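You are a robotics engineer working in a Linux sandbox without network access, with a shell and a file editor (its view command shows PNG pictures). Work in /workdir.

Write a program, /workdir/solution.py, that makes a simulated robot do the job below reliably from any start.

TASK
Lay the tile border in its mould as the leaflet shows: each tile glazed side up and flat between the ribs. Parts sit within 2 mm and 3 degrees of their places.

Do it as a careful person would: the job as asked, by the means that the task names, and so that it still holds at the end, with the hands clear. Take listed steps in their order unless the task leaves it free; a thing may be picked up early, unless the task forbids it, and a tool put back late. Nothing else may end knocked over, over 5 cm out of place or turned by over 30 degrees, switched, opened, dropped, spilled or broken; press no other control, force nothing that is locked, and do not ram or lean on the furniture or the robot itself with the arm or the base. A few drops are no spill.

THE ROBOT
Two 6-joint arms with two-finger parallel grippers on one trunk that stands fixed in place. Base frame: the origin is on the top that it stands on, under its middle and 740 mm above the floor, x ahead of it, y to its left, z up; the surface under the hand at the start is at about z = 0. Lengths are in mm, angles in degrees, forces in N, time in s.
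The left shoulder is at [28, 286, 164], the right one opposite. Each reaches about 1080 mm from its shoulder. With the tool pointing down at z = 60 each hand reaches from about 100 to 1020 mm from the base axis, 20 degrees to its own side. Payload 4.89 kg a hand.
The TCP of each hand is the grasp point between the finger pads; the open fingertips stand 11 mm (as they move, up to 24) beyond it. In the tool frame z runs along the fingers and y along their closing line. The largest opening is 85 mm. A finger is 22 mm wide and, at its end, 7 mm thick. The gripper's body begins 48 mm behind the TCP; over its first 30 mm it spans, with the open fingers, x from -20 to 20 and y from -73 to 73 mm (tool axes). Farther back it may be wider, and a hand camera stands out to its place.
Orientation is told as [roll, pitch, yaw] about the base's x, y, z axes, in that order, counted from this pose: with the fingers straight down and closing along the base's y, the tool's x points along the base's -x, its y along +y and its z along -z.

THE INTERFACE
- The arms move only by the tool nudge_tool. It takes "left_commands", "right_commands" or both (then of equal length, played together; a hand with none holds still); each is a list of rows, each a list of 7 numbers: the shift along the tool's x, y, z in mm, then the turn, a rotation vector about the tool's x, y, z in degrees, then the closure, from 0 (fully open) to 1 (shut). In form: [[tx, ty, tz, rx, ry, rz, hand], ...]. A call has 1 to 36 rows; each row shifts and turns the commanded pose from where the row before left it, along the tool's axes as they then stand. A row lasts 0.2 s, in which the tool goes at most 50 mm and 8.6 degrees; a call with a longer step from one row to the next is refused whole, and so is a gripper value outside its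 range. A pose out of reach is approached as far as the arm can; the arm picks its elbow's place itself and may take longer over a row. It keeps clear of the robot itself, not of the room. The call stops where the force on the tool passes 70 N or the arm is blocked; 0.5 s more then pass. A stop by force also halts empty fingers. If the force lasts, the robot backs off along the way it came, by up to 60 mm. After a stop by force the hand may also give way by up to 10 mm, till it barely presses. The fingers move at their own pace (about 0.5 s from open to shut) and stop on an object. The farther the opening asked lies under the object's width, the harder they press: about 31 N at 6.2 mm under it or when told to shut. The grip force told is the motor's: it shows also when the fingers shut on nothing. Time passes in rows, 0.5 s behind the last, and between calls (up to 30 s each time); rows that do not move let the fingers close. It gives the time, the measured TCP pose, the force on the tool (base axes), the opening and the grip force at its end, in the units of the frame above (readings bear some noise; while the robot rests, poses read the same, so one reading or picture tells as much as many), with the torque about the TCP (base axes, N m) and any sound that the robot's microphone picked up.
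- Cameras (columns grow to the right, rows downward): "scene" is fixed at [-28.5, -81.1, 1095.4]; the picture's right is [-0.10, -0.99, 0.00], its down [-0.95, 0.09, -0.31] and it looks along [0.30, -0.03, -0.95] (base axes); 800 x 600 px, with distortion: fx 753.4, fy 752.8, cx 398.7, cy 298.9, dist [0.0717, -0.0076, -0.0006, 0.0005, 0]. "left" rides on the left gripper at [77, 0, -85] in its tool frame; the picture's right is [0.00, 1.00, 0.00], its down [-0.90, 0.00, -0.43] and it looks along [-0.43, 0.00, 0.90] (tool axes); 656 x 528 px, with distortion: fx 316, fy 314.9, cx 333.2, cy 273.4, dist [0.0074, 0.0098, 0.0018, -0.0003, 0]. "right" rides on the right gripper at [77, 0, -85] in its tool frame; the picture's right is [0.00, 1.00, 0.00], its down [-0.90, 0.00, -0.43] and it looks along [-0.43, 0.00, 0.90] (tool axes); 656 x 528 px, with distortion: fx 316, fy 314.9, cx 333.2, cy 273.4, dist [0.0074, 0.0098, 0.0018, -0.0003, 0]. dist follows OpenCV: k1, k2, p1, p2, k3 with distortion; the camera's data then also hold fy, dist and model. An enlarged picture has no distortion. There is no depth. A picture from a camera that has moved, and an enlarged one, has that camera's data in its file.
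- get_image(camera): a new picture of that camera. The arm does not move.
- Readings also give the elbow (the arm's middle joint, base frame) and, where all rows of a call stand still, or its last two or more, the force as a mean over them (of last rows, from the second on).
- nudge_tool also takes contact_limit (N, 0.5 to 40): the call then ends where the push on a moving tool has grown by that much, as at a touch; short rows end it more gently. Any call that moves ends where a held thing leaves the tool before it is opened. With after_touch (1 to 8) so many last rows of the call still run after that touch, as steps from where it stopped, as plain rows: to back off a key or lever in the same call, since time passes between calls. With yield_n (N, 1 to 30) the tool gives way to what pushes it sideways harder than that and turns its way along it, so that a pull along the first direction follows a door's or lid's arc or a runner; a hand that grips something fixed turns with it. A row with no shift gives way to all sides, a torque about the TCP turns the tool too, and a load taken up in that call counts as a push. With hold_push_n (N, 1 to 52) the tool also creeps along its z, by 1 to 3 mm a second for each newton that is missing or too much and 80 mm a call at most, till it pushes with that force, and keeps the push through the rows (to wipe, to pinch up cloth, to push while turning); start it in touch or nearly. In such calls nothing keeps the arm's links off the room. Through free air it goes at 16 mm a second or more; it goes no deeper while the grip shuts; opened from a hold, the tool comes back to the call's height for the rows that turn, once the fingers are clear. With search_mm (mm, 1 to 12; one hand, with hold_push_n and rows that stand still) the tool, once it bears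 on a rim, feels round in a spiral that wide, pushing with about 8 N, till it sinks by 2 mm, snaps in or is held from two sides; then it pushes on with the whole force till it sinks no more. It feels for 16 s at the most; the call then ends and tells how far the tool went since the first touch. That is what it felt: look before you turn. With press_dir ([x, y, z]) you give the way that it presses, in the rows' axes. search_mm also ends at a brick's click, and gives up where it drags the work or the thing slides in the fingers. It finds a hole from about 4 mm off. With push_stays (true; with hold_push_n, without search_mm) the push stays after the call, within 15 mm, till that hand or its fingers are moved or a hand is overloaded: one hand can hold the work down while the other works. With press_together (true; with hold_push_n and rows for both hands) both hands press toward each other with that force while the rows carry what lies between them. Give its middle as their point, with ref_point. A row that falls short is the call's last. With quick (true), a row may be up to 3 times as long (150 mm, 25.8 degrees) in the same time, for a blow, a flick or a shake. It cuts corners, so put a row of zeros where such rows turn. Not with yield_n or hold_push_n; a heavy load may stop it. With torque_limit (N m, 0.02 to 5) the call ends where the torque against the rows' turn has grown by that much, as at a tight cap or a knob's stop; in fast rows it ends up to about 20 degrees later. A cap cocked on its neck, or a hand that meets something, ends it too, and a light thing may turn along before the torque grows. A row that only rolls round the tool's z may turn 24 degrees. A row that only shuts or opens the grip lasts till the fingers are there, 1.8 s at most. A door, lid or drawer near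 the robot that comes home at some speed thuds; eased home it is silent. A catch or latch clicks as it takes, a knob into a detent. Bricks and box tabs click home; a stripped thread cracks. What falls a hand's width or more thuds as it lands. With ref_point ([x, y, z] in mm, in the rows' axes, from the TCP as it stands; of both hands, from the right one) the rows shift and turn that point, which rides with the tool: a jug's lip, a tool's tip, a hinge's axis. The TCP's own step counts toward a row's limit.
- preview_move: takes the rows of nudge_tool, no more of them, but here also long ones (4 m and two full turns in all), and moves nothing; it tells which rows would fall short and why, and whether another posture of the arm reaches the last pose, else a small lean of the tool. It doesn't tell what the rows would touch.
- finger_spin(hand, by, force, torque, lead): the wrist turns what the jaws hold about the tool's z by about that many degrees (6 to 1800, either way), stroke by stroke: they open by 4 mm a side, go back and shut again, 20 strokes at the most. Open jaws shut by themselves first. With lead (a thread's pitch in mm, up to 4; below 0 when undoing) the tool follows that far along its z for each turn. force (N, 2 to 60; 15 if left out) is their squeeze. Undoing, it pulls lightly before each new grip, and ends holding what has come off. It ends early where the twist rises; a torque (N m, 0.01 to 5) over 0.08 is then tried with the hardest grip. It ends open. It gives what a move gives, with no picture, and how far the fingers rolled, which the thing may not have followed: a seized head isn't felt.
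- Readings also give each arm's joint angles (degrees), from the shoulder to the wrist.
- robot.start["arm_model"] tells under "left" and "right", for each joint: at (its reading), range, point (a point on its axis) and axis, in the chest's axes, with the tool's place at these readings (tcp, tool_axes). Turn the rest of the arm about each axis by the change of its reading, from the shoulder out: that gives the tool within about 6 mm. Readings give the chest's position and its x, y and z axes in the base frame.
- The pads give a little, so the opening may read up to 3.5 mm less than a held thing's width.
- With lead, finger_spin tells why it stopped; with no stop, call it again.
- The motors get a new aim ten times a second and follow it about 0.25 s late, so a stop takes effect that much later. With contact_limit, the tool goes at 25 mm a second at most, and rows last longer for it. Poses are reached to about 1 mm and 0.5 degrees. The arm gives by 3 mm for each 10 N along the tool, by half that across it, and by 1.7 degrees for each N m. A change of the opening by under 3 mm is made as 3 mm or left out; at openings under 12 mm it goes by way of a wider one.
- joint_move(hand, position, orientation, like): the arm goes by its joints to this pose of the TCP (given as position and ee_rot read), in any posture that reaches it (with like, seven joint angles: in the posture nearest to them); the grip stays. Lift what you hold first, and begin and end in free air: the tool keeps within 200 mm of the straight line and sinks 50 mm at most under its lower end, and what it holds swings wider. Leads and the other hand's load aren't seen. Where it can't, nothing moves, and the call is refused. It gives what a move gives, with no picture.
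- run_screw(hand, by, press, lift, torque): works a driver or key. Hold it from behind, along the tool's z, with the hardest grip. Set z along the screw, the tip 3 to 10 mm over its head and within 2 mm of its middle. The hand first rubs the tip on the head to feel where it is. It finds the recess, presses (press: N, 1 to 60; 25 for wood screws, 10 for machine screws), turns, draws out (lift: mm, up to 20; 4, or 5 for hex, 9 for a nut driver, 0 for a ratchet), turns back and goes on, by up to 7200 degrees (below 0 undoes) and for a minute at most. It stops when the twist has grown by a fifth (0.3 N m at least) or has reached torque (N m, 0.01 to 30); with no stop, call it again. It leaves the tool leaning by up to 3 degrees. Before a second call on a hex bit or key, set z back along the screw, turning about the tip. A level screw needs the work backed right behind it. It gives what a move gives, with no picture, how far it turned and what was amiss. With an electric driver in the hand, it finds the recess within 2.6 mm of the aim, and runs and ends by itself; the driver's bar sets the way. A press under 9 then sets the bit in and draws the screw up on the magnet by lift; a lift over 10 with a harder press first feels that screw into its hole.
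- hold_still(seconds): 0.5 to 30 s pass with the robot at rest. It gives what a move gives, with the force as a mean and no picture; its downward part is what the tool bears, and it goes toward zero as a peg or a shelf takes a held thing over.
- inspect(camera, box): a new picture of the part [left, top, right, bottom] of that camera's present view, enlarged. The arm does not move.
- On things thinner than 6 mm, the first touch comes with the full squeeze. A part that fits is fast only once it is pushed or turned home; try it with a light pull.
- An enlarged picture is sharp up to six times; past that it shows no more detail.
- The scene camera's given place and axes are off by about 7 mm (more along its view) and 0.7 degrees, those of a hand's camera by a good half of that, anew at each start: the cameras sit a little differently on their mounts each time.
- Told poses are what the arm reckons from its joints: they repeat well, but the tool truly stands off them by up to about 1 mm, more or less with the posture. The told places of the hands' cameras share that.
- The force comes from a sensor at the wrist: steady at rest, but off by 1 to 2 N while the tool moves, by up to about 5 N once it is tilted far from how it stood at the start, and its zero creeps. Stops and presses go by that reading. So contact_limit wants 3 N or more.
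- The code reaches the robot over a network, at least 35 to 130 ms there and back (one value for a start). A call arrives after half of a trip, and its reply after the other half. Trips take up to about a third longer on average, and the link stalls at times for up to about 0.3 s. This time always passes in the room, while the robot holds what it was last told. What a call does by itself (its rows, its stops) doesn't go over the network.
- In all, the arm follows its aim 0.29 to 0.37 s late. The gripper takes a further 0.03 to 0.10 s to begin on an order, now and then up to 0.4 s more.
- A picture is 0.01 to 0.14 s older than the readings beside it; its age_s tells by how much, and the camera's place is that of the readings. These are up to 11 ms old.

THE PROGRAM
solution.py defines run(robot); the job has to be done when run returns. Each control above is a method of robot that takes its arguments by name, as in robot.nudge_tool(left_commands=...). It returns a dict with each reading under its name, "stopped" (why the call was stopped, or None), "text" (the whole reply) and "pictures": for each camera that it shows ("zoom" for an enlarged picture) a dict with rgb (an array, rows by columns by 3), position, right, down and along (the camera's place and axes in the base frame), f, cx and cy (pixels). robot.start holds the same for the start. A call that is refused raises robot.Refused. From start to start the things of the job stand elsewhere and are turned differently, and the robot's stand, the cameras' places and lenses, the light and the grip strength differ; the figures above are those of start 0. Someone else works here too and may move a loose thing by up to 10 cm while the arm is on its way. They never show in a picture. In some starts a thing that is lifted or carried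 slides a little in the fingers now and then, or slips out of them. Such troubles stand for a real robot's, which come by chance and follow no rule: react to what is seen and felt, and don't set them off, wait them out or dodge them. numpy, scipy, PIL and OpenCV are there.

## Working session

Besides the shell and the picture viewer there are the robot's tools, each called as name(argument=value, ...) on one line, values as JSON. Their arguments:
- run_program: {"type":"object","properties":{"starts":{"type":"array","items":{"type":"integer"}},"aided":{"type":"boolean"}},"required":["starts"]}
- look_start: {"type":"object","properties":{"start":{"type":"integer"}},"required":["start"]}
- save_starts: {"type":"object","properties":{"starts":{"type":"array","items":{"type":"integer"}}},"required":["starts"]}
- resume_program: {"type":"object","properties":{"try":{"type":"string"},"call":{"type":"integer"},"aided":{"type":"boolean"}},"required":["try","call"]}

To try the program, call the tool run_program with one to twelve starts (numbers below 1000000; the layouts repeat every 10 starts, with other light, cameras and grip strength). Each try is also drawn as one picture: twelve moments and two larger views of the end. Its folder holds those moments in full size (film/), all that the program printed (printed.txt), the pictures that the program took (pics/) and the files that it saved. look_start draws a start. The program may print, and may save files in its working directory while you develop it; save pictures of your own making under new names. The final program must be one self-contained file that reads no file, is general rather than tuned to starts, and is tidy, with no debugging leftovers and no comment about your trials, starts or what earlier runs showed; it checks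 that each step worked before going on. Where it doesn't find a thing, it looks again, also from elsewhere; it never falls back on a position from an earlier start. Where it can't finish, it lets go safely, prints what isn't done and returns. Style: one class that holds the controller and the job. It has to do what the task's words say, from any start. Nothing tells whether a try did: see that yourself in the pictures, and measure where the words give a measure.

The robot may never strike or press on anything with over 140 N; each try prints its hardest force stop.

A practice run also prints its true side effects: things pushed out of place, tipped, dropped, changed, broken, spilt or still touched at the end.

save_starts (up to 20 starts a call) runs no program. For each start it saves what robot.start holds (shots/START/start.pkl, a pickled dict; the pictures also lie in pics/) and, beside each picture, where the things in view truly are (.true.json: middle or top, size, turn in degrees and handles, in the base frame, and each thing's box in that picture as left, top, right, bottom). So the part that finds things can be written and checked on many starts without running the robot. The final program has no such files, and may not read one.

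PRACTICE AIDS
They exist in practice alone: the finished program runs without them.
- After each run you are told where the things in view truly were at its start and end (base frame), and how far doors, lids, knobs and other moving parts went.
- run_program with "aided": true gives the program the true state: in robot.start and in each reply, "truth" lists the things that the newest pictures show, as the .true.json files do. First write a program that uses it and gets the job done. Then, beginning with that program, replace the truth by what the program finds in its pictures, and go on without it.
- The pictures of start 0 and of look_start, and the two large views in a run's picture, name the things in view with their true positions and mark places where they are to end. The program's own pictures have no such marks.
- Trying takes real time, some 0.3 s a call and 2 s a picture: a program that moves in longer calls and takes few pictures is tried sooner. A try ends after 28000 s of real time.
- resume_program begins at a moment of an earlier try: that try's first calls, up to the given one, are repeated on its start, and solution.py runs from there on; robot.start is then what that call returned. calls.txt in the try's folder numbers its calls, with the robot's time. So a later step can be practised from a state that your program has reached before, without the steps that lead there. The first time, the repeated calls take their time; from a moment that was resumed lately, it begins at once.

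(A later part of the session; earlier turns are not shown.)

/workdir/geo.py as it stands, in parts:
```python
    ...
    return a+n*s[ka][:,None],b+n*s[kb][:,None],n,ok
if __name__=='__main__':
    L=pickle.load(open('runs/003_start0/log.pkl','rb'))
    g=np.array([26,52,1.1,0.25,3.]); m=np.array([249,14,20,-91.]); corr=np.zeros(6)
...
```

```bash
cd /workdir; cat > base2.py <<'EOF'
import numpy as np, pickle, time
from scipy.spatial.transform import Rotation as Rot
R0=np.diag([-1.,1,-1])
def ori(yaw,lean=0): return Rot.from_euler('ZY',[yaw,lean],degrees=True).as_matrix()@R0
class C:
    def __init__(s,robot):
        s.r=robot; s.last=robot.start; s.grip={'left':0,'right':0}; s.log=[]; s.truth={}
        s.cmd={h:np.r_[robot.start[h+'_position'],0,0] for h in s.grip}
    def rows(s,h,way,step=40,turn=8,start=None):
        a=s.cmd[h] if start is None else start; rows=[]
        for b in way:
            b=np.r_[b,np.zeros(5-len(b))]
            n=int(max(1,np.ceil(np.linalg.norm(b[:3]-a[:3])/step),np.ceil(np.linalg.norm(b[3:]-a[3:])/turn)))
            for i in range(n):
                p,q=a+(b-a)*i/n,a+(b-a)*(i+1)/n; Rp,Rq=ori(*p[3:]),ori(*q[3:])
                rows.append([float(x) for x in (*(Rp.T@(q[:3]-p[:3])),*Rot.from_matrix(Rp.T@Rq).as_rotvec(degrees=True),s.grip[h])])
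            a=b
        return rows,a
    def ok(s,h,way,verbose=False):
        t=s.r.preview_move(**{h+'_commands':s.rows(h,way,150,45)[0]})['text']
        if verbose: print(h,way,t)
        return 'every row is in reach' in t
    def go(s,h,way,opening=None,step=40,**kw):
        if opening is not None: s.grip[h]=1-opening/85
        rows,end=s.rows(h,way,step)
        for i in range(0,len(rows),36):
            s.last=s.r.nudge_tool(**{h+'_commands':rows[i:i+36]},**kw)
            if s.last['stopped']: break
        if s.last['stopped']:
            P=np.array(s.last[h+'_position'])
            if 'contact_limit' in kw: end=np.r_[end[:2],P[2],end[3:]]
            else: end=np.r_[P,s.last[h+'_ee_rot'][2],s.last[h+'_ee_rot'][1]]
        s.cmd[h]=end
        s.show(h,f'{np.round(end,1)}'); return s.last['stopped']
    def show(s,h,t):
        L=s.last; print(h,t,'->',L[h+'_position'],L[h+'_ee_rot'],'F',L[h+'_contact_force'],'op',L[h+'_opening'],L[h+'_grip_force'],(L['stopped'] or '')[:150],L['time_s'],[l for l in L['text'].split('\n') if 'sound' in l or 'hear' in l] or '')
    def pic(s,h,name,box=None):
        r=s.r.get_image(camera=h) if box is None else s.r.inspect(camera=h,box=box)
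        q=dict(r['pictures'][h if box is None else 'zoom']); q['hand']=h; q['name']=name
        if h!='scene': q['tcp']=s.last[h+'_position']; q['rot']=s.last[h+'_ee_rot']; q['opening']=s.last[h+'_opening']
        q['truth']=r.get('truth')
        s.log.append(q); return q
    def dump(s): pickle.dump(s.log,open('log.pkl','wb'))
EOF
cat base2.py > solution.py; cat >> solution.py <<'EOF'
PAT=[(1,0,2,'yellow'),(1,2,1,'red'),(1,3,2,'green'),(1,5,1,'brown'),(1,6,1,'red'),(1,7,1,'green'),(1,8,2,'black'),
(-1,0,1,'green'),(-1,1,2,'brown'),(-1,3,1,'red'),(-1,4,1,'black'),(-1,5,1,'green'),(-1,6,2,'yellow'),(-1,8,1,'red'),(-1,9,1,'yellow')]
def run(robot):
    c=C(robot)
    try: job(c)
    finally: c.dump()
def job(c):
    T=[t for t in c.last['truth'] if 'tile' in t['name']]
    park={'left':[400,330,300,0],'right':[400,-330,330,0]}
    for h in park: c.go(h,[park[h]])
    a=np.radians(-90.62); U=np.array([np.cos(a),np.sin(a)]); V=np.array([-U[1],U[0]]); O=np.array([249.5,15.0])
    for h in park:
        sg=1 if h=='left' else -1
        c.go(h,[[290,sg*230,200,0]]); c.pic(h,'survey'); 
        c.go(h,[[290,14,150,0]]); c.pic(h,'cal')
        c.go(h,[[243,50,110,90]]); c.pic(h,'cal')
        c.go(h,[[243,-20,110,-90]]); c.pic(h,'cal')
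        c.go(h,[park[h]])
    cur=None
    for row,u0,w,col in PAT:
        name=('square ' if w==2 else 'narrow ')+col+' tile'
        cands=sorted([t for t in T if t['name']==name],key=lambda t:-t['centre'][0])
        t=cands[0]; T.remove(t); x,y,_=t['centre']
        h='left' if y>0 else 'right'
        if cur and cur!=h: c.go(cur,[np.r_[c.cmd[cur][:2],150,c.cmd[cur][3]],park[cur]])
        cur=h
        per=90 if w==2 else 180
        yaw=(t['yaw']-(90-per/2+20))%per+(90-per/2+20)
        if yaw>110: yaw-=per
        d=7 if row==1 else 4
        zg=21-d+21.4
        print('-----',name,t['centre'],t['yaw'],yaw)
        if not c.ok(h,[[x,y,95,yaw],[x,y,zg,yaw]]):
            print('SKIP'); continue
        c.go(h,[np.r_[c.cmd[h][:2],max(95,c.cmd[h][2]),c.cmd[h][3]],[x,y,95,yaw]],opening=68)
        c.pic(h,'pre '+name,[170,130,498,394])
        c.go(h,[[x,y,zg+10,yaw],[x,y,zg,yaw]],step=10)
        c.go(h,[[x,y,zg,yaw]],opening=40)
        zc=zg+29
        c.go(h,[[x,y,zc,yaw]],step=10)
        c.pic(h,'lift '+name,[190,220,496,466])
        P=O+U*(u0+w/2-5)*26+V*row*26
        if c.go(h,[[*P,zc,89.38]],step=30) or c.last[h+'_opening']<45:
            c.pic(h,'lost'); c.go(h,[np.r_[c.cmd[h][:2],120,c.cmd[h][3]]],opening=68); print([ (t['name'],t['centre'],t['tilt']) for t in c.pic(h,'lost')['truth'] if t['name']==name]); continue
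        c.pic(h,'hover '+name,[170,200,498,464])
        c.go(h,[[*P,zg+9,89.38]],step=4,contact_limit=4)
        c.go(h,[c.cmd[h]],opening=57)
        c.go(h,[[*P,95,89.38]],step=20)
        q=c.pic(h,'after '+name,[170,130,498,394])
        print('want',P.round(1),[(t['centre'],t['yaw'],t['tilt'],t['foot_top_z']) for t in q['truth'] if t['name']==name])
    c.go(cur,[[290,14,150,0]]); c.pic(cur,'end')
    c.go(cur,[park[cur]])
EOF
```

```text
(no output)
```

run_program(starts=[0,10], aided=true)

```text
start 0: the program ran to its end; ended at 248 s after 179 calls; force stops 0; side effects: none; picture: runs/005_start0/film.png
truly, at the start (base frame, mm): mosaic mould middle [243.0, 14.0, 16.0], turned -91.0 degrees; square yellow tile middle [348.0, 288.0, 15.0], turned -91.0 degrees; narrow red tile middle [256.0, -221.0, 15.0], turned -91.0 degrees; square green tile middle [262.0, 209.0, 15.0], turned -91.0 degrees; narrow brown tile middle [342.0, -167.0, 15.0], turned -91.0 degrees; narrow red tile middle [170.0, -275.0, 15.0], turned -91.0 degrees; narrow green tile middle [172.0, -165.0, 15.0], turned -91.0 degrees; square black tile middle [192.0, 297.0, 15.0], turned 167.0 degrees; narrow green tile middle [168.0, 219.0, 15.0], turned -41.0 degrees; square brown tile middle [347.0, 208.0, 15.0], turned -91.0 degrees; narrow red tile middle [340.0, -277.0, 15.0], turned -91.0 degrees; narrow black tile middle [171.0, -220.0, 15.0], turned -91.0 degrees; narrow green tile middle [245.0, -154.0, 15.0], turned 75.0 degrees; square yellow tile middle [263.0, 289.0, 15.0], turned -91.0 degrees; narrow red tile middle [341.0, -222.0, 15.0], turned -91.0 degrees; narrow yellow tile middle [255.0, -276.0, 15.0], turned -91.0 degrees
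truly, at the end (base frame, mm): mosaic mould middle [243.0, 14.0, 16.0], turned -91.0 degrees; square yellow tile middle [277.0, 118.0, 25.0], turned -91.0 degrees; narrow red tile middle [223.0, 54.0, 25.0], turned -91.0 degrees; square green tile middle [276.0, 40.0, 25.0], turned -91.0 degrees; narrow brown tile middle [274.0, 2.0, 25.0], turned -91.0 degrees; narrow red tile middle [170.0, -275.0, 15.0], turned -91.0 degrees; narrow green tile middle [224.0, 132.0, 25.0], turned -91.0 degrees; square black tile middle [192.0, 297.0, 15.0], turned 167.0 degrees; narrow green tile middle [168.0, 219.0, 15.0], turned -41.0 degrees; square brown tile middle [224.0, 92.0, 25.0], turned -91.0 degrees; narrow red tile middle [274.0, -25.0, 25.0], turned -91.0 degrees; narrow black tile middle [171.0, -220.0, 15.0], turned -91.0 degrees; narrow green tile middle [274.0, -51.0, 25.0], turned 89.0 degrees; square yellow tile middle [225.0, -37.0, 27.0], turned -91.0 degrees; narrow red tile middle [276.0, 79.0, 25.0], turned -91.0 degrees; narrow yellow tile middle [219.0, -102.0, 27.0], turned -92.0 degrees
.3, 287.9, 67.0] [0.3, 0.1, 89.5] F [0.1, 0.2, -1.0] op 48.7 24.9  214.0 
left [222.9 -36.7  67.4  89.4   0. ] -> [224.1, -38.0, 67.4] [0.3, 0.1, 89.4] F [-0.3, 1.1, -0.2] op 48.7 24.4  217.1 
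left [222.9 -36.7  52.7  89.4   0. ] -> [224.9, -38.5, 52.7] [0.3, 0.1, 89.5] F [-0.4, 0.6, 0.5] op 48.7 24.4 stopped in row 6 (left hand): the force on the tool changed by as much as was asked; the commanded pose now lies on the row's line, as far along as th 219.2 
left [222.9 -36.7  52.7  89.4   0. ] -> [224.9, -38.6, 52.7] [0.3, 0.1, 89.5] F [-0.4, 0.5, -0.1] op 57.4 0.0  220.8 
left [222.9 -36.7  95.   89.4   0. ] -> [224.6, -38.1, 94.8] [0.2, 0.2, 89.5] F [-0.1, 0.6, -0.2] op 57.4 0.0  222.2 
want [222.9 -36.7] [([277.0, 118.0, 25.0], -91.0, 0, [19.0, 31.0]), ([225.0, -37.0, 27.0], -91.0, 5, [19.0, 35.0])]
left [400. 330. 300.   0.   0.] -> [400.7, 329.5, 298.2] [-0.3, 0.2, 0.2] F [0.2, 0.2, 0.1] op 57.4 0.1  225.9 
----- narrow red tile [170.0, -275.0, 15.0] -91.0 89.0
SKIP
----- narrow yellow tile [255.0, -276.0, 15.0] -91.0 89.0
right [ 255. -276.   95.   89.    0.] -> [252.6, -274.8, 93.3] [0.3, 0.0, 89.4] F [-0.4, -0.3, 1.0] op 67.9 0.1  229.8 
right [ 255.  -276.    38.4   89.     0. ] -> [251.7, -274.3, 38.4] [0.3, -0.1, 89.3] F [-0.8, -0.1, 0.0] op 67.9 0.0  231.9 
right [ 255.  -276.    38.4   89.     0. ] -> [251.7, -274.3, 38.7] [0.3, -0.1, 89.3] F [0.0, -0.2, 1.0] op 49.3 24.1  233.1 
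right [ 255.  -276.    67.4   89.     0. ] -> [251.7, -274.4, 67.1] [0.4, -0.1, 89.3] F [-0.1, -1.1, 0.5] op 49.3 25.5  234.5 
right [ 222.2 -101.7   67.4   89.4    0. ] -> [218.4, -99.9, 68.1] [0.2, -0.4, 89.3] F [-0.6, 0.0, -0.6] op 49.3 25.6  236.5 
right [ 222.2 -101.7   52.4   89.4    0. ] -> [219.1, -99.7, 52.4] [0.2, -0.4, 89.3] F [-0.3, 0.7, 1.3] op 49.3 24.9 stopped in row 6 (right hand): the force on the tool changed by as much as was asked; the commanded pose now lies on the row's line, as far along as t 238.7 
right [ 222.2 -101.7   52.4   89.4    0. ] -> [219.0, -99.7, 52.3] [0.2, -0.4, 89.3] F [-0.4, 0.4, 0.3] op 57.4 0.0  239.9 
right [ 222.2 -101.7   95.    89.4    0. ] -> [219.0, -100.1, 95.2] [0.2, -0.4, 89.3] F [-0.7, -0.2, -0.9] op 57.4 0.0  241.3 
want [ 222.2 -101.7] [([219.0, -102.0, 27.0], -92.0, 5, [19.0, 35.0])]
right [290.  14. 150.   0.   0.] -> [286.1, 15.8, 150.4] [0.3, 0.1, -0.1] F [-0.6, 0.4, 0.1] op 57.4 0.0  244.6 
right [ 400. -330.  330.    0.    0.] -> [397.4, -329.6, 329.1] [0.7, 0.0, -0.1] F [-0.5, -0.2, -0.2] op 57.4 0.0  247.7

start 10: the program ran to its end; ended at 233 s after 177 calls; force stops 0; side effects: none; picture: runs/005_start10/film.png
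truly, at the start (base frame, mm): mosaic mould middle [243.0, 14.0, 16.0], turned -91.0 degrees; square yellow tile middle [348.0, 288.0, 15.0], turned -91.0 degrees; narrow red tile middle [256.0, -221.0, 15.0], turned -91.0 degrees; square green tile middle [262.0, 209.0, 15.0], turned -91.0 degrees; narrow brown tile middle [342.0, -167.0, 15.0], turned -91.0 degrees; narrow red tile middle [170.0, -275.0, 15.0], turned -91.0 degrees; narrow green tile middle [172.0, -165.0, 15.0], turned -91.0 degrees; square black tile middle [192.0, 297.0, 15.0], turned 167.0 degrees; narrow green tile middle [168.0, 219.0, 15.0], turned -41.0 degrees; square brown tile middle [347.0, 208.0, 15.0], turned -91.0 degrees; narrow red tile middle [340.0, -277.0, 15.0], turned -91.0 degrees; narrow black tile middle [171.0, -220.0, 15.0], turned -91.0 degrees; narrow green tile middle [245.0, -154.0, 15.0], turned 75.0 degrees; square yellow tile middle [263.0, 289.0, 15.0], turned -91.0 degrees; narrow red tile middle [341.0, -222.0, 15.0], turned -91.0 degrees; narrow yellow tile middle [255.0, -276.0, 15.0], turned -91.0 degrees
truly, at the end (base frame, mm): mosaic mould middle [243.0, 14.0, 16.0], turned -91.0 degrees; square yellow tile middle [277.0, 119.0, 25.0], turned -91.0 degrees; narrow red tile middle [255.0, -221.0, 15.0], turned -91.0 degrees; square green tile middle [275.0, 40.0, 25.0], turned -91.0 degrees; narrow brown tile middle [274.0, 2.0, 25.0], turned -91.0 degrees; narrow red tile middle [170.0, -275.0, 15.0], turned -91.0 degrees; narrow green tile middle [224.0, 132.0, 25.0], turned -91.0 degrees; square black tile middle [192.0, 297.0, 15.0], turned 167.0 degrees; narrow green tile middle [168.0, 219.0, 15.0], turned -41.0 degrees; square brown tile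 middle [224.0, 93.0, 25.0], turned -91.0 degrees; narrow red tile middle [274.0, -24.0, 25.0], turned -91.0 degrees; narrow black tile middle [171.0, -220.0, 15.0], turned -91.0 degrees; narrow green tile middle [274.0, -50.0, 25.0], turned 89.0 degrees; square yellow tile middle [222.0, -37.0, 25.0], turned -91.0 degrees; narrow red tile middle [276.0, 79.0, 25.0], turned -91.0 degrees; narrow yellow tile middle [222.0, -102.0, 25.0], turned -90.0 degrees
289.1, 67.9] [-0.2, 0.1, 88.9] F [-0.3, 0.1, -1.2] op 49.1 16.4  201.4 
left [222.9 -36.7  67.4  89.4   0. ] -> [220.8, -37.1, 68.0] [-0.2, 0.1, 88.8] F [1.4, 0.9, -1.1] op 49.1 16.7  204.3 
left [222.9 -36.7  52.   89.4   0. ] -> [221.2, -36.9, 52.0] [-0.3, 0.1, 88.9] F [0.4, -0.2, 0.5] op 49.1 16.6 stopped in row 6 (left hand): the force on the tool changed by as much as was asked; the commanded pose now lies on the row's line, as far along as th 206.3 
left [222.9 -36.7  52.   89.4   0. ] -> [221.1, -36.9, 51.9] [-0.3, 0.1, 88.9] F [0.1, 0.0, -0.1] op 57.7 0.0  207.8 
left [222.9 -36.7  95.   89.4   0. ] -> [221.0, -36.8, 95.2] [-0.3, 0.1, 88.9] F [0.4, -0.2, -0.3] op 57.7 0.0  209.1 
want [222.9 -36.7] [([277.0, 119.0, 25.0], -91.0, 0, [19.0, 31.0]), ([222.0, -37.0, 25.0], -91.0, 0, [19.0, 31.0])]
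left [400. 330. 300.   0.   0.] -> [399.8, 328.8, 300.1] [-0.2, 0.0, -0.4] F [0.0, 0.2, -0.2] op 57.7 0.0  212.6 
----- narrow red tile [170.0, -275.0, 15.0] -91.0 89.0
SKIP
----- narrow yellow tile [255.0, -276.0, 15.0] -91.0 89.0
right [ 255. -276.   95.   89.    0.] -> [254.3, -276.9, 93.8] [-0.3, 0.1, 89.3] F [0.0, -0.1, 0.9] op 68.4 0.1  216.0 
right [ 255.  -276.    38.4   89.     0. ] -> [254.6, -276.9, 38.7] [-0.3, 0.1, 89.2] F [-0.2, 0.6, 0.7] op 68.1 0.1  217.9 
right [ 255.  -276.    38.4   89.     0. ] -> [254.6, -276.9, 38.9] [-0.3, 0.1, 89.2] F [-0.3, 0.1, 1.1] op 48.9 16.4  219.0 
right [ 255.  -276.    67.4   89.     0. ] -> [253.8, -276.8, 67.8] [-0.3, 0.1, 89.2] F [0.1, -0.2, -0.2] op 48.9 16.7  220.2 
right [ 222.2 -101.7   67.4   89.4    0. ] -> [220.9, -102.2, 66.9] [-0.5, 0.2, 89.5] F [0.5, -0.4, -0.1] op 48.9 16.3  222.2 
right [ 222.2 -101.7   49.5   89.4    0. ] -> [221.4, -102.8, 49.5] [-0.7, 0.4, 89.5] F [0.1, -0.9, 0.8] op 48.9 16.3 stopped in row 6 (right hand): the force on the tool changed by as much as was asked; the commanded pose now lies on the row's line, as far along as t 224.3 
right [ 222.2 -101.7   49.5   89.4    0. ] -> [221.5, -102.8, 49.5] [-0.2, 0.3, 89.5] F [0.2, 0.2, 0.6] op 57.2 0.1  225.3 
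right [ 222.2 -101.7   95.    89.4    0. ] -> [220.9, -102.4, 95.7] [-0.3, 0.1, 89.5] F [0.2, 0.0, -0.3] op 57.2 0.0  226.6 
want [ 222.2 -101.7] [([222.0, -102.0, 25.0], -90.0, 0, [19.0, 31.0])]
right [290.  14. 150.   0.   0.] -> [287.4, 13.7, 151.5] [-0.1, -0.6, 0.1] F [-0.1, 0.0, 0.2] op 57.2 0.1  229.8 
right [ 400. -330.  330.    0.    0.] -> [396.5, -330.0, 332.7] [0.0, -0.5, 0.2] F [-0.3, 0.5, 0.5] op 57.2 0.0  232.7
```

```bash
cd /workdir; for d in $(ls -d runs/*|tail -2); do echo $d; grep -E '^-----|^want|SKIP|stopped|\[\(' $d/printed.txt | cut -c1-230; done
```

```text
runs/005_start0
----- square yellow tile [348.0, 288.0, 15.0] -91.0 89.0
left [276.6 118.7  46.   89.4   0. ] -> [277.1, 118.7, 46.0] [0.1, 0.0, 89.3] F [-0.5, 0.3, 1.3] op 48.7 30.6 stopped in row 6 (left hand): the force on the tool changed by as much as was asked; the commanded pose now lies on the 
want [276.6 118.7] [([277.0, 118.0, 25.0], -91.0, 0, [19.0, 31.0]), ([263.0, 289.0, 15.0], -91.0, 0, [9.0, 21.0])]
----- narrow red tile [341.0, -222.0, 15.0] -91.0 89.0
right [276.2  79.7  47.2  89.4   0. ] -> [275.7, 80.0, 47.2] [0.1, 0.1, 89.0] F [-1.4, -0.9, -0.3] op 48.7 30.6 stopped in row 6 (right hand): the force on the tool changed by as much as was asked; the commanded pose now lies on t
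want [276.2  79.7] [([256.0, -221.0, 15.0], -91.0, 0, [9.0, 21.0]), ([170.0, -275.0, 15.0], -91.0, 0, [9.0, 21.0]), ([340.0, -277.0, 15.0], -91.0, 0, [9.0, 21.0]), ([276.0, 79.0, 25.0], -91.0, 0, [19.0, 31.0])]
----- square green tile [262.0, 209.0, 15.0] -91.0 89.0
left [275.8  40.7  46.6  89.4   0. ] -> [276.4, 40.7, 46.6] [0.1, 0.0, 89.1] F [-0.8, -0.7, 0.1] op 48.7 25.4 stopped in row 6 (left hand): the force on the tool changed by as much as was asked; the commanded pose now lies on the 
want [275.8  40.7] [([276.0, 40.0, 25.0], -91.0, 0, [19.0, 31.0])]
----- narrow brown tile [342.0, -167.0, 15.0] -91.0 89.0
right [275.4   1.7  46.5  89.4   0. ] -> [274.0, 2.9, 46.5] [0.3, -0.3, 89.3] F [-0.5, -0.3, 0.8] op 48.7 25.5 stopped in row 6 (right hand): the force on the tool changed by as much as was asked; the commanded pose now lies on th
want [275.4   1.7] [([274.0, 2.0, 25.0], -91.0, 0, [19.0, 31.0])]
----- narrow red tile [340.0, -277.0, 15.0] -91.0 89.0
want [275.1 -24.3] [([256.0, -221.0, 15.0], -91.0, 0, [9.0, 21.0]), ([170.0, -275.0, 15.0], -91.0, 0, [9.0, 21.0]), ([274.0, -25.0, 25.0], -91.0, 0, [19.0, 31.0]), ([276.0, 79.0, 25.0], -91.0, 0, [19.0, 31.0])]
----- narrow green tile [245.0, -154.0, 15.0] 75.0 75.0
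right [274.8 -50.3  49.1  89.4   0. ] -> [272.7, -48.4, 49.1] [0.3, -0.1, 89.2] F [-1.1, 0.3, -0.3] op 48.7 24.4 stopped in row 6 (right hand): the force on the tool changed by as much as was asked; the commanded pose now lies on 
want [274.8 -50.3] [([172.0, -165.0, 15.0], -91.0, 0, [9.0, 21.0]), ([168.0, 219.0, 15.0], -41.0, 0, [9.0, 21.0]), ([274.0, -51.0, 25.0], 89.0, 0, [19.0, 31.0])]
----- square black tile [192.0, 297.0, 15.0] 167.0 77.0
SKIP
----- narrow green tile [172.0, -165.0, 15.0] -91.0 89.0
right [224.8 132.3  52.3  89.4   0. ] -> [223.7, 134.6, 52.3] [0.3, -0.1, 88.9] F [0.1, 0.1, 0.5] op 48.7 24.3 stopped in row 6 (right hand): the force on the tool changed by as much as was asked; the commanded pose now lies on th
want [224.8 132.3] [([224.0, 132.0, 25.0], -91.0, 0, [19.0, 31.0]), ([168.0, 219.0, 15.0], -41.0, 0, [9.0, 21.0]), ([274.0, -51.0, 25.0], 89.0, 0, [19.0, 31.0])]
----- square brown tile [347.0, 208.0, 15.0] -91.0 89.0
left [224.3  93.3  52.4  89.4   0. ] -> [225.8, 92.4, 52.4] [0.1, 0.3, 89.2] F [0.1, 0.2, 1.3] op 48.7 24.9 stopped in row 6 (left hand): the force on the tool changed by as much as was asked; the commanded pose now lies on the ro
want [224.3  93.3] [([224.0, 92.0, 25.0], -91.0, 0, [19.0, 31.0])]
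----- narrow red tile [256.0, -221.0, 15.0] -91.0 89.0
right [223.9  54.3  52.2  89.4   0. ] -> [222.3, 56.7, 52.2] [0.3, -0.2, 89.0] F [-0.3, 0.6, 1.2] op 48.7 30.8 stopped in row 6 (right hand): the force on the tool changed by as much as was asked; the commanded pose now lies on th
want [223.9  54.3] [([223.0, 54.0, 25.0], -91.0, 0, [19.0, 31.0]), ([170.0, -275.0, 15.0], -91.0, 0, [9.0, 21.0]), ([274.0, -25.0, 25.0], -91.0, 0, [19.0, 31.0]), ([276.0, 79.0, 25.0], -91.0, 0, [19.0, 31.0])]
----- narrow black tile [171.0, -220.0, 15.0] -91.0 89.0
SKIP
----- narrow green tile [168.0, 219.0, 15.0] -41.0 -41.0
SKIP
----- square yellow tile [263.0, 289.0, 15.0] -91.0 89.0
left [222.9 -36.7  52.7  89.4   0. ] -> [224.9, -38.5, 52.7] [0.3, 0.1, 89.5] F [-0.4, 0.6, 0.5] op 48.7 24.4 stopped in row 6 (left hand): the force on the tool changed by as much as was asked; the commanded pose now lies on the 
want [222.9 -36.7] [([277.0, 118.0, 25.0], -91.0, 0, [19.0, 31.0]), ([225.0, -37.0, 27.0], -91.0, 5, [19.0, 35.0])]
----- narrow red tile [170.0, -275.0, 15.0] -91.0 89.0
SKIP
----- narrow yellow tile [255.0, -276.0, 15.0] -91.0 89.0
right [ 222.2 -101.7   52.4   89.4    0. ] -> [219.1, -99.7, 52.4] [0.2, -0.4, 89.3] F [-0.3, 0.7, 1.3] op 49.3 24.9 stopped in row 6 (right hand): the force on the tool changed by as much as was asked; the commanded pose now lies
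want [ 222.2 -101.7] [([219.0, -102.0, 27.0], -92.0, 5, [19.0, 35.0])]
runs/005_start10
----- square yellow tile [348.0, 288.0, 15.0] -91.0 89.0
left [276.6 118.7  47.6  89.4   0. ] -> [277.0, 118.3, 47.6] [0.0, -0.1, 89.2] F [-0.7, 0.3, -0.7] op 49.1 16.9 stopped in row 6 (left hand): the force on the tool changed by as much as was asked; the commanded pose now lies on th
want [276.6 118.7] [([277.0, 118.0, 25.0], -91.0, 0, [19.0, 31.0]), ([263.0, 289.0, 15.0], -91.0, 0, [9.0, 21.0])]
----- narrow red tile [341.0, -222.0, 15.0] -91.0 89.0
right [276.2  79.7  49.6  89.4   0. ] -> [274.6, 79.9, 49.6] [0.0, -0.1, 89.3] F [0.5, 0.3, 0.3] op 48.9 16.4 stopped in row 6 (right hand): the force on the tool changed by as much as was asked; the commanded pose now lies on the
want [276.2  79.7] [([256.0, -221.0, 15.0], -91.0, 0, [9.0, 21.0]), ([170.0, -275.0, 15.0], -91.0, 0, [9.0, 21.0]), ([340.0, -277.0, 15.0], -91.0, 0, [9.0, 21.0]), ([276.0, 79.0, 25.0], -91.0, 0, [19.0, 31.0])]
----- square green tile [262.0, 209.0, 15.0] -91.0 89.0
left [275.8  40.7  44.8  89.4   0. ] -> [275.2, 41.2, 44.8] [0.0, 0.0, 89.1] F [0.5, 0.5, -0.6] op 49.1 17.1 stopped in row 6 (left hand): the force on the tool changed by as much as was asked; the commanded pose now lies on the r
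want [275.8  40.7] [([275.0, 40.0, 25.0], -91.0, 0, [19.0, 31.0])]
----- narrow brown tile [342.0, -167.0, 15.0] -91.0 89.0
right [275.4   1.7  47.5  89.4   0. ] -> [274.3, 2.1, 47.5] [-0.1, -0.2, 89.5] F [-0.2, 0.5, -0.4] op 48.9 16.7 stopped in row 6 (right hand): the force on the tool changed by as much as was asked; the commanded pose now lies on t
want [275.4   1.7] [([274.0, 1.0, 25.0], -91.0, 0, [19.0, 31.0])]
----- narrow red tile [340.0, -277.0, 15.0] -91.0 89.0
right [275.1 -24.3  46.6  89.4   0. ] -> [274.1, -23.4, 46.6] [-0.1, -0.1, 89.1] F [0.7, -0.1, -0.1] op 48.9 20.4 stopped in row 6 (right hand): the force on the tool changed by as much as was asked; the commanded pose now lies on
want [275.1 -24.3] [([256.0, -221.0, 15.0], -91.0, 0, [9.0, 21.0]), ([170.0, -275.0, 15.0], -91.0, 0, [9.0, 21.0]), ([274.0, -24.0, 25.0], -91.0, 0, [19.0, 31.0]), ([276.0, 79.0, 25.0], -91.0, 0, [19.0, 31.0])]
----- narrow green tile [245.0, -154.0, 15.0] 75.0 75.0
right [274.8 -50.3  46.8  89.4   0. ] -> [273.7, -50.0, 46.8] [-0.2, -0.1, 89.1] F [0.2, 0.1, 0.1] op 48.9 17.0 stopped in row 6 (right hand): the force on the tool changed by as much as was asked; the commanded pose now lies on t
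want [274.8 -50.3] [([172.0, -165.0, 15.0], -91.0, 0, [9.0, 21.0]), ([168.0, 219.0, 15.0], -41.0, 0, [9.0, 21.0]), ([274.0, -50.0, 25.0], 89.0, 0, [19.0, 31.0])]
----- square black tile [192.0, 297.0, 15.0] 167.0 77.0
SKIP
----- narrow green tile [172.0, -165.0, 15.0] -91.0 89.0
right [224.8 132.3  52.5  89.4   0. ] -> [223.9, 133.1, 52.5] [0.1, -0.2, 89.4] F [0.1, -0.5, 0.5] op 48.9 16.9 stopped in row 6 (right hand): the force on the tool changed by as much as was asked; the commanded pose now lies on t
want [224.8 132.3] [([224.0, 132.0, 25.0], -91.0, 0, [19.0, 31.0]), ([168.0, 219.0, 15.0], -41.0, 0, [9.0, 21.0]), ([274.0, -50.0, 25.0], 89.0, 0, [19.0, 31.0])]
----- square brown tile [347.0, 208.0, 15.0] -91.0 89.0
left [224.3  93.3  52.   89.4   0. ] -> [224.2, 93.0, 52.0] [-0.2, -0.1, 89.1] F [-0.4, 0.9, 0.7] op 49.1 16.8 stopped in row 6 (left hand): the force on the tool changed by as much as was asked; the commanded pose now lies on the
want [224.3  93.3] [([224.0, 93.0, 25.0], -91.0, 0, [19.0, 31.0])]
----- narrow red tile [256.0, -221.0, 15.0] -91.0 89.0
right [ 2.550e+02 -2.187e+02  6.380e+01  8.880e+01 -1.000e-01] -> [255.0, -218.7, 63.8] [-0.3, -0.1, 88.8] F [0.0, 0.7, 0.0] op 40.3 0.0 stopped in row 3 (right hand): the held thing left the tool; the commanded pose is now the me
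[('narrow red tile', [255.0, -221.0, 15.0], 0), ('narrow red tile', [170.0, -275.0, 15.0], 0), ('narrow red tile', [274.0, -24.0, 25.0], 0), ('narrow red tile', [276.0, 79.0, 25.0], 0)]
----- narrow black tile [171.0, -220.0, 15.0] -91.0 89.0
SKIP
----- narrow green tile [168.0, 219.0, 15.0] -41.0 -41.0
SKIP
----- square yellow tile [263.0, 289.0, 15.0] -91.0 89.0
left [222.9 -36.7  52.   89.4   0. ] -> [221.2, -36.9, 52.0] [-0.3, 0.1, 88.9] F [0.4, -0.2, 0.5] op 49.1 16.6 stopped in row 6 (left hand): the force on the tool changed by as much as was asked; the commanded pose now lies on the
want [222.9 -36.7] [([277.0, 119.0, 25.0], -91.0, 0, [19.0, 31.0]), ([222.0, -37.0, 25.0], -91.0, 0, [19.0, 31.0])]
----- narrow red tile [170.0, -275.0, 15.0] -91.0 89.0
SKIP
----- narrow yellow tile [255.0, -276.0, 15.0] -91.0 89.0
right [ 222.2 -101.7   49.5   89.4    0. ] -> [221.4, -102.8, 49.5] [-0.7, 0.4, 89.5] F [0.1, -0.9, 0.8] op 48.9 16.3 stopped in row 6 (right hand): the force on the tool changed by as much as was asked; the commanded pose now lie
want [ 222.2 -101.7] [([222.0, -102.0, 25.0], -90.0, 0, [19.0, 31.0])]
```

```bash
cd /workdir; cat > showlog.py <<'EOF'
import sys,pickle,numpy as np,cv2
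from PIL import Image
def show(qs,out,cols=3,scale=1):
    ims=[]
    for q in qs:
        im=np.ascontiguousarray(q['rgb']).copy(); cv2.putText(im,q['name'],(5,18),0,0.6,(255,255,0),1); ims.append(cv2.resize(im,None,fx=scale,fy=scale,interpolation=cv2.INTER_AREA))
    w=max(i.shape[1] for i in ims);h=max(i.shape[0] for i in ims)
    W=np.zeros((h*((len(ims)+cols-1)//cols),w*cols,3),np.uint8)
    for k,i in enumerate(ims): W[(k//cols)*h:(k//cols)*h+i.shape[0],(k%cols)*w:(k%cols)*w+i.shape[1]]=i
    Image.fromarray(W).save(out)
if __name__=='__main__':
    L=pickle.load(open(sys.argv[1]+'/log.pkl','rb'))
    qs=[q for q in L if any(q['name'].startswith(p) for p in sys.argv[3].split(','))]
    if len(sys.argv)>6: qs=eval('qs['+sys.argv[6]+']')
    show(qs,sys.argv[2],int(sys.argv[4]),float(sys.argv[5]))
EOF
python3 showlog.py runs/005_start0 my/a.png hover 4 0.75; python3 showlog.py runs/005_start0 my/b.png after,end 4 0.75;  python3 showlog.py runs/005_start10 my/c.png pre,survey 4 0.7; grep -A7 -e '----- narrow red tile .256' runs/005_start10/printed.txt | cut -c1-300
```

```text
----- narrow red tile [256.0, -221.0, 15.0] -91.0 89.0
right [ 256. -221.   95.   89.    0.] -> [254.0, -219.2, 95.8] [-0.2, 0.0, 88.9] F [0.1, 0.2, 0.7] op 68.4 0.0  177.7 
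right [ 256.  -221.    38.4   89.     0. ] -> [254.3, -219.0, 39.6] [-0.2, 0.0, 88.8] F [0.3, 0.5, 0.8] op 68.4 0.1  179.7 
right [ 256.  -221.    38.4   89.     0. ] -> [255.0, -218.8, 42.9] [-0.3, 0.0, 88.8] F [-1.4, -0.1, 10.3] op 42.1 3.2  185.3 
right [ 2.550e+02 -2.187e+02  6.380e+01  8.880e+01 -1.000e-01] -> [255.0, -218.7, 63.8] [-0.3, -0.1, 88.8] F [0.0, 0.7, 0.0] op 40.3 0.0 stopped in row 3 (right hand): the held thing left the tool; the commanded pose is now the measured one 186.3 
right [223.9  54.3  67.4  89.4   0. ] -> [223.1, 54.5, 67.0] [-0.5, 0.2, 89.3] F [-0.6, -0.2, 0.5] op 40.3 0.1  189.0 
right [223.9  54.3 120.   89.4   0. ] -> [223.2, 54.1, 120.0] [-0.5, 0.0, 89.3] F [0.1, 0.5, 0.2] op 68.4 0.0  190.2 
[('narrow red tile', [255.0, -221.0, 15.0], 0), ('narrow red tile', [170.0, -275.0, 15.0], 0), ('narrow red tile', [274.0, -24.0, 25.0], 0), ('narrow red tile', [276.0, 79.0, 25.0], 0)]
```

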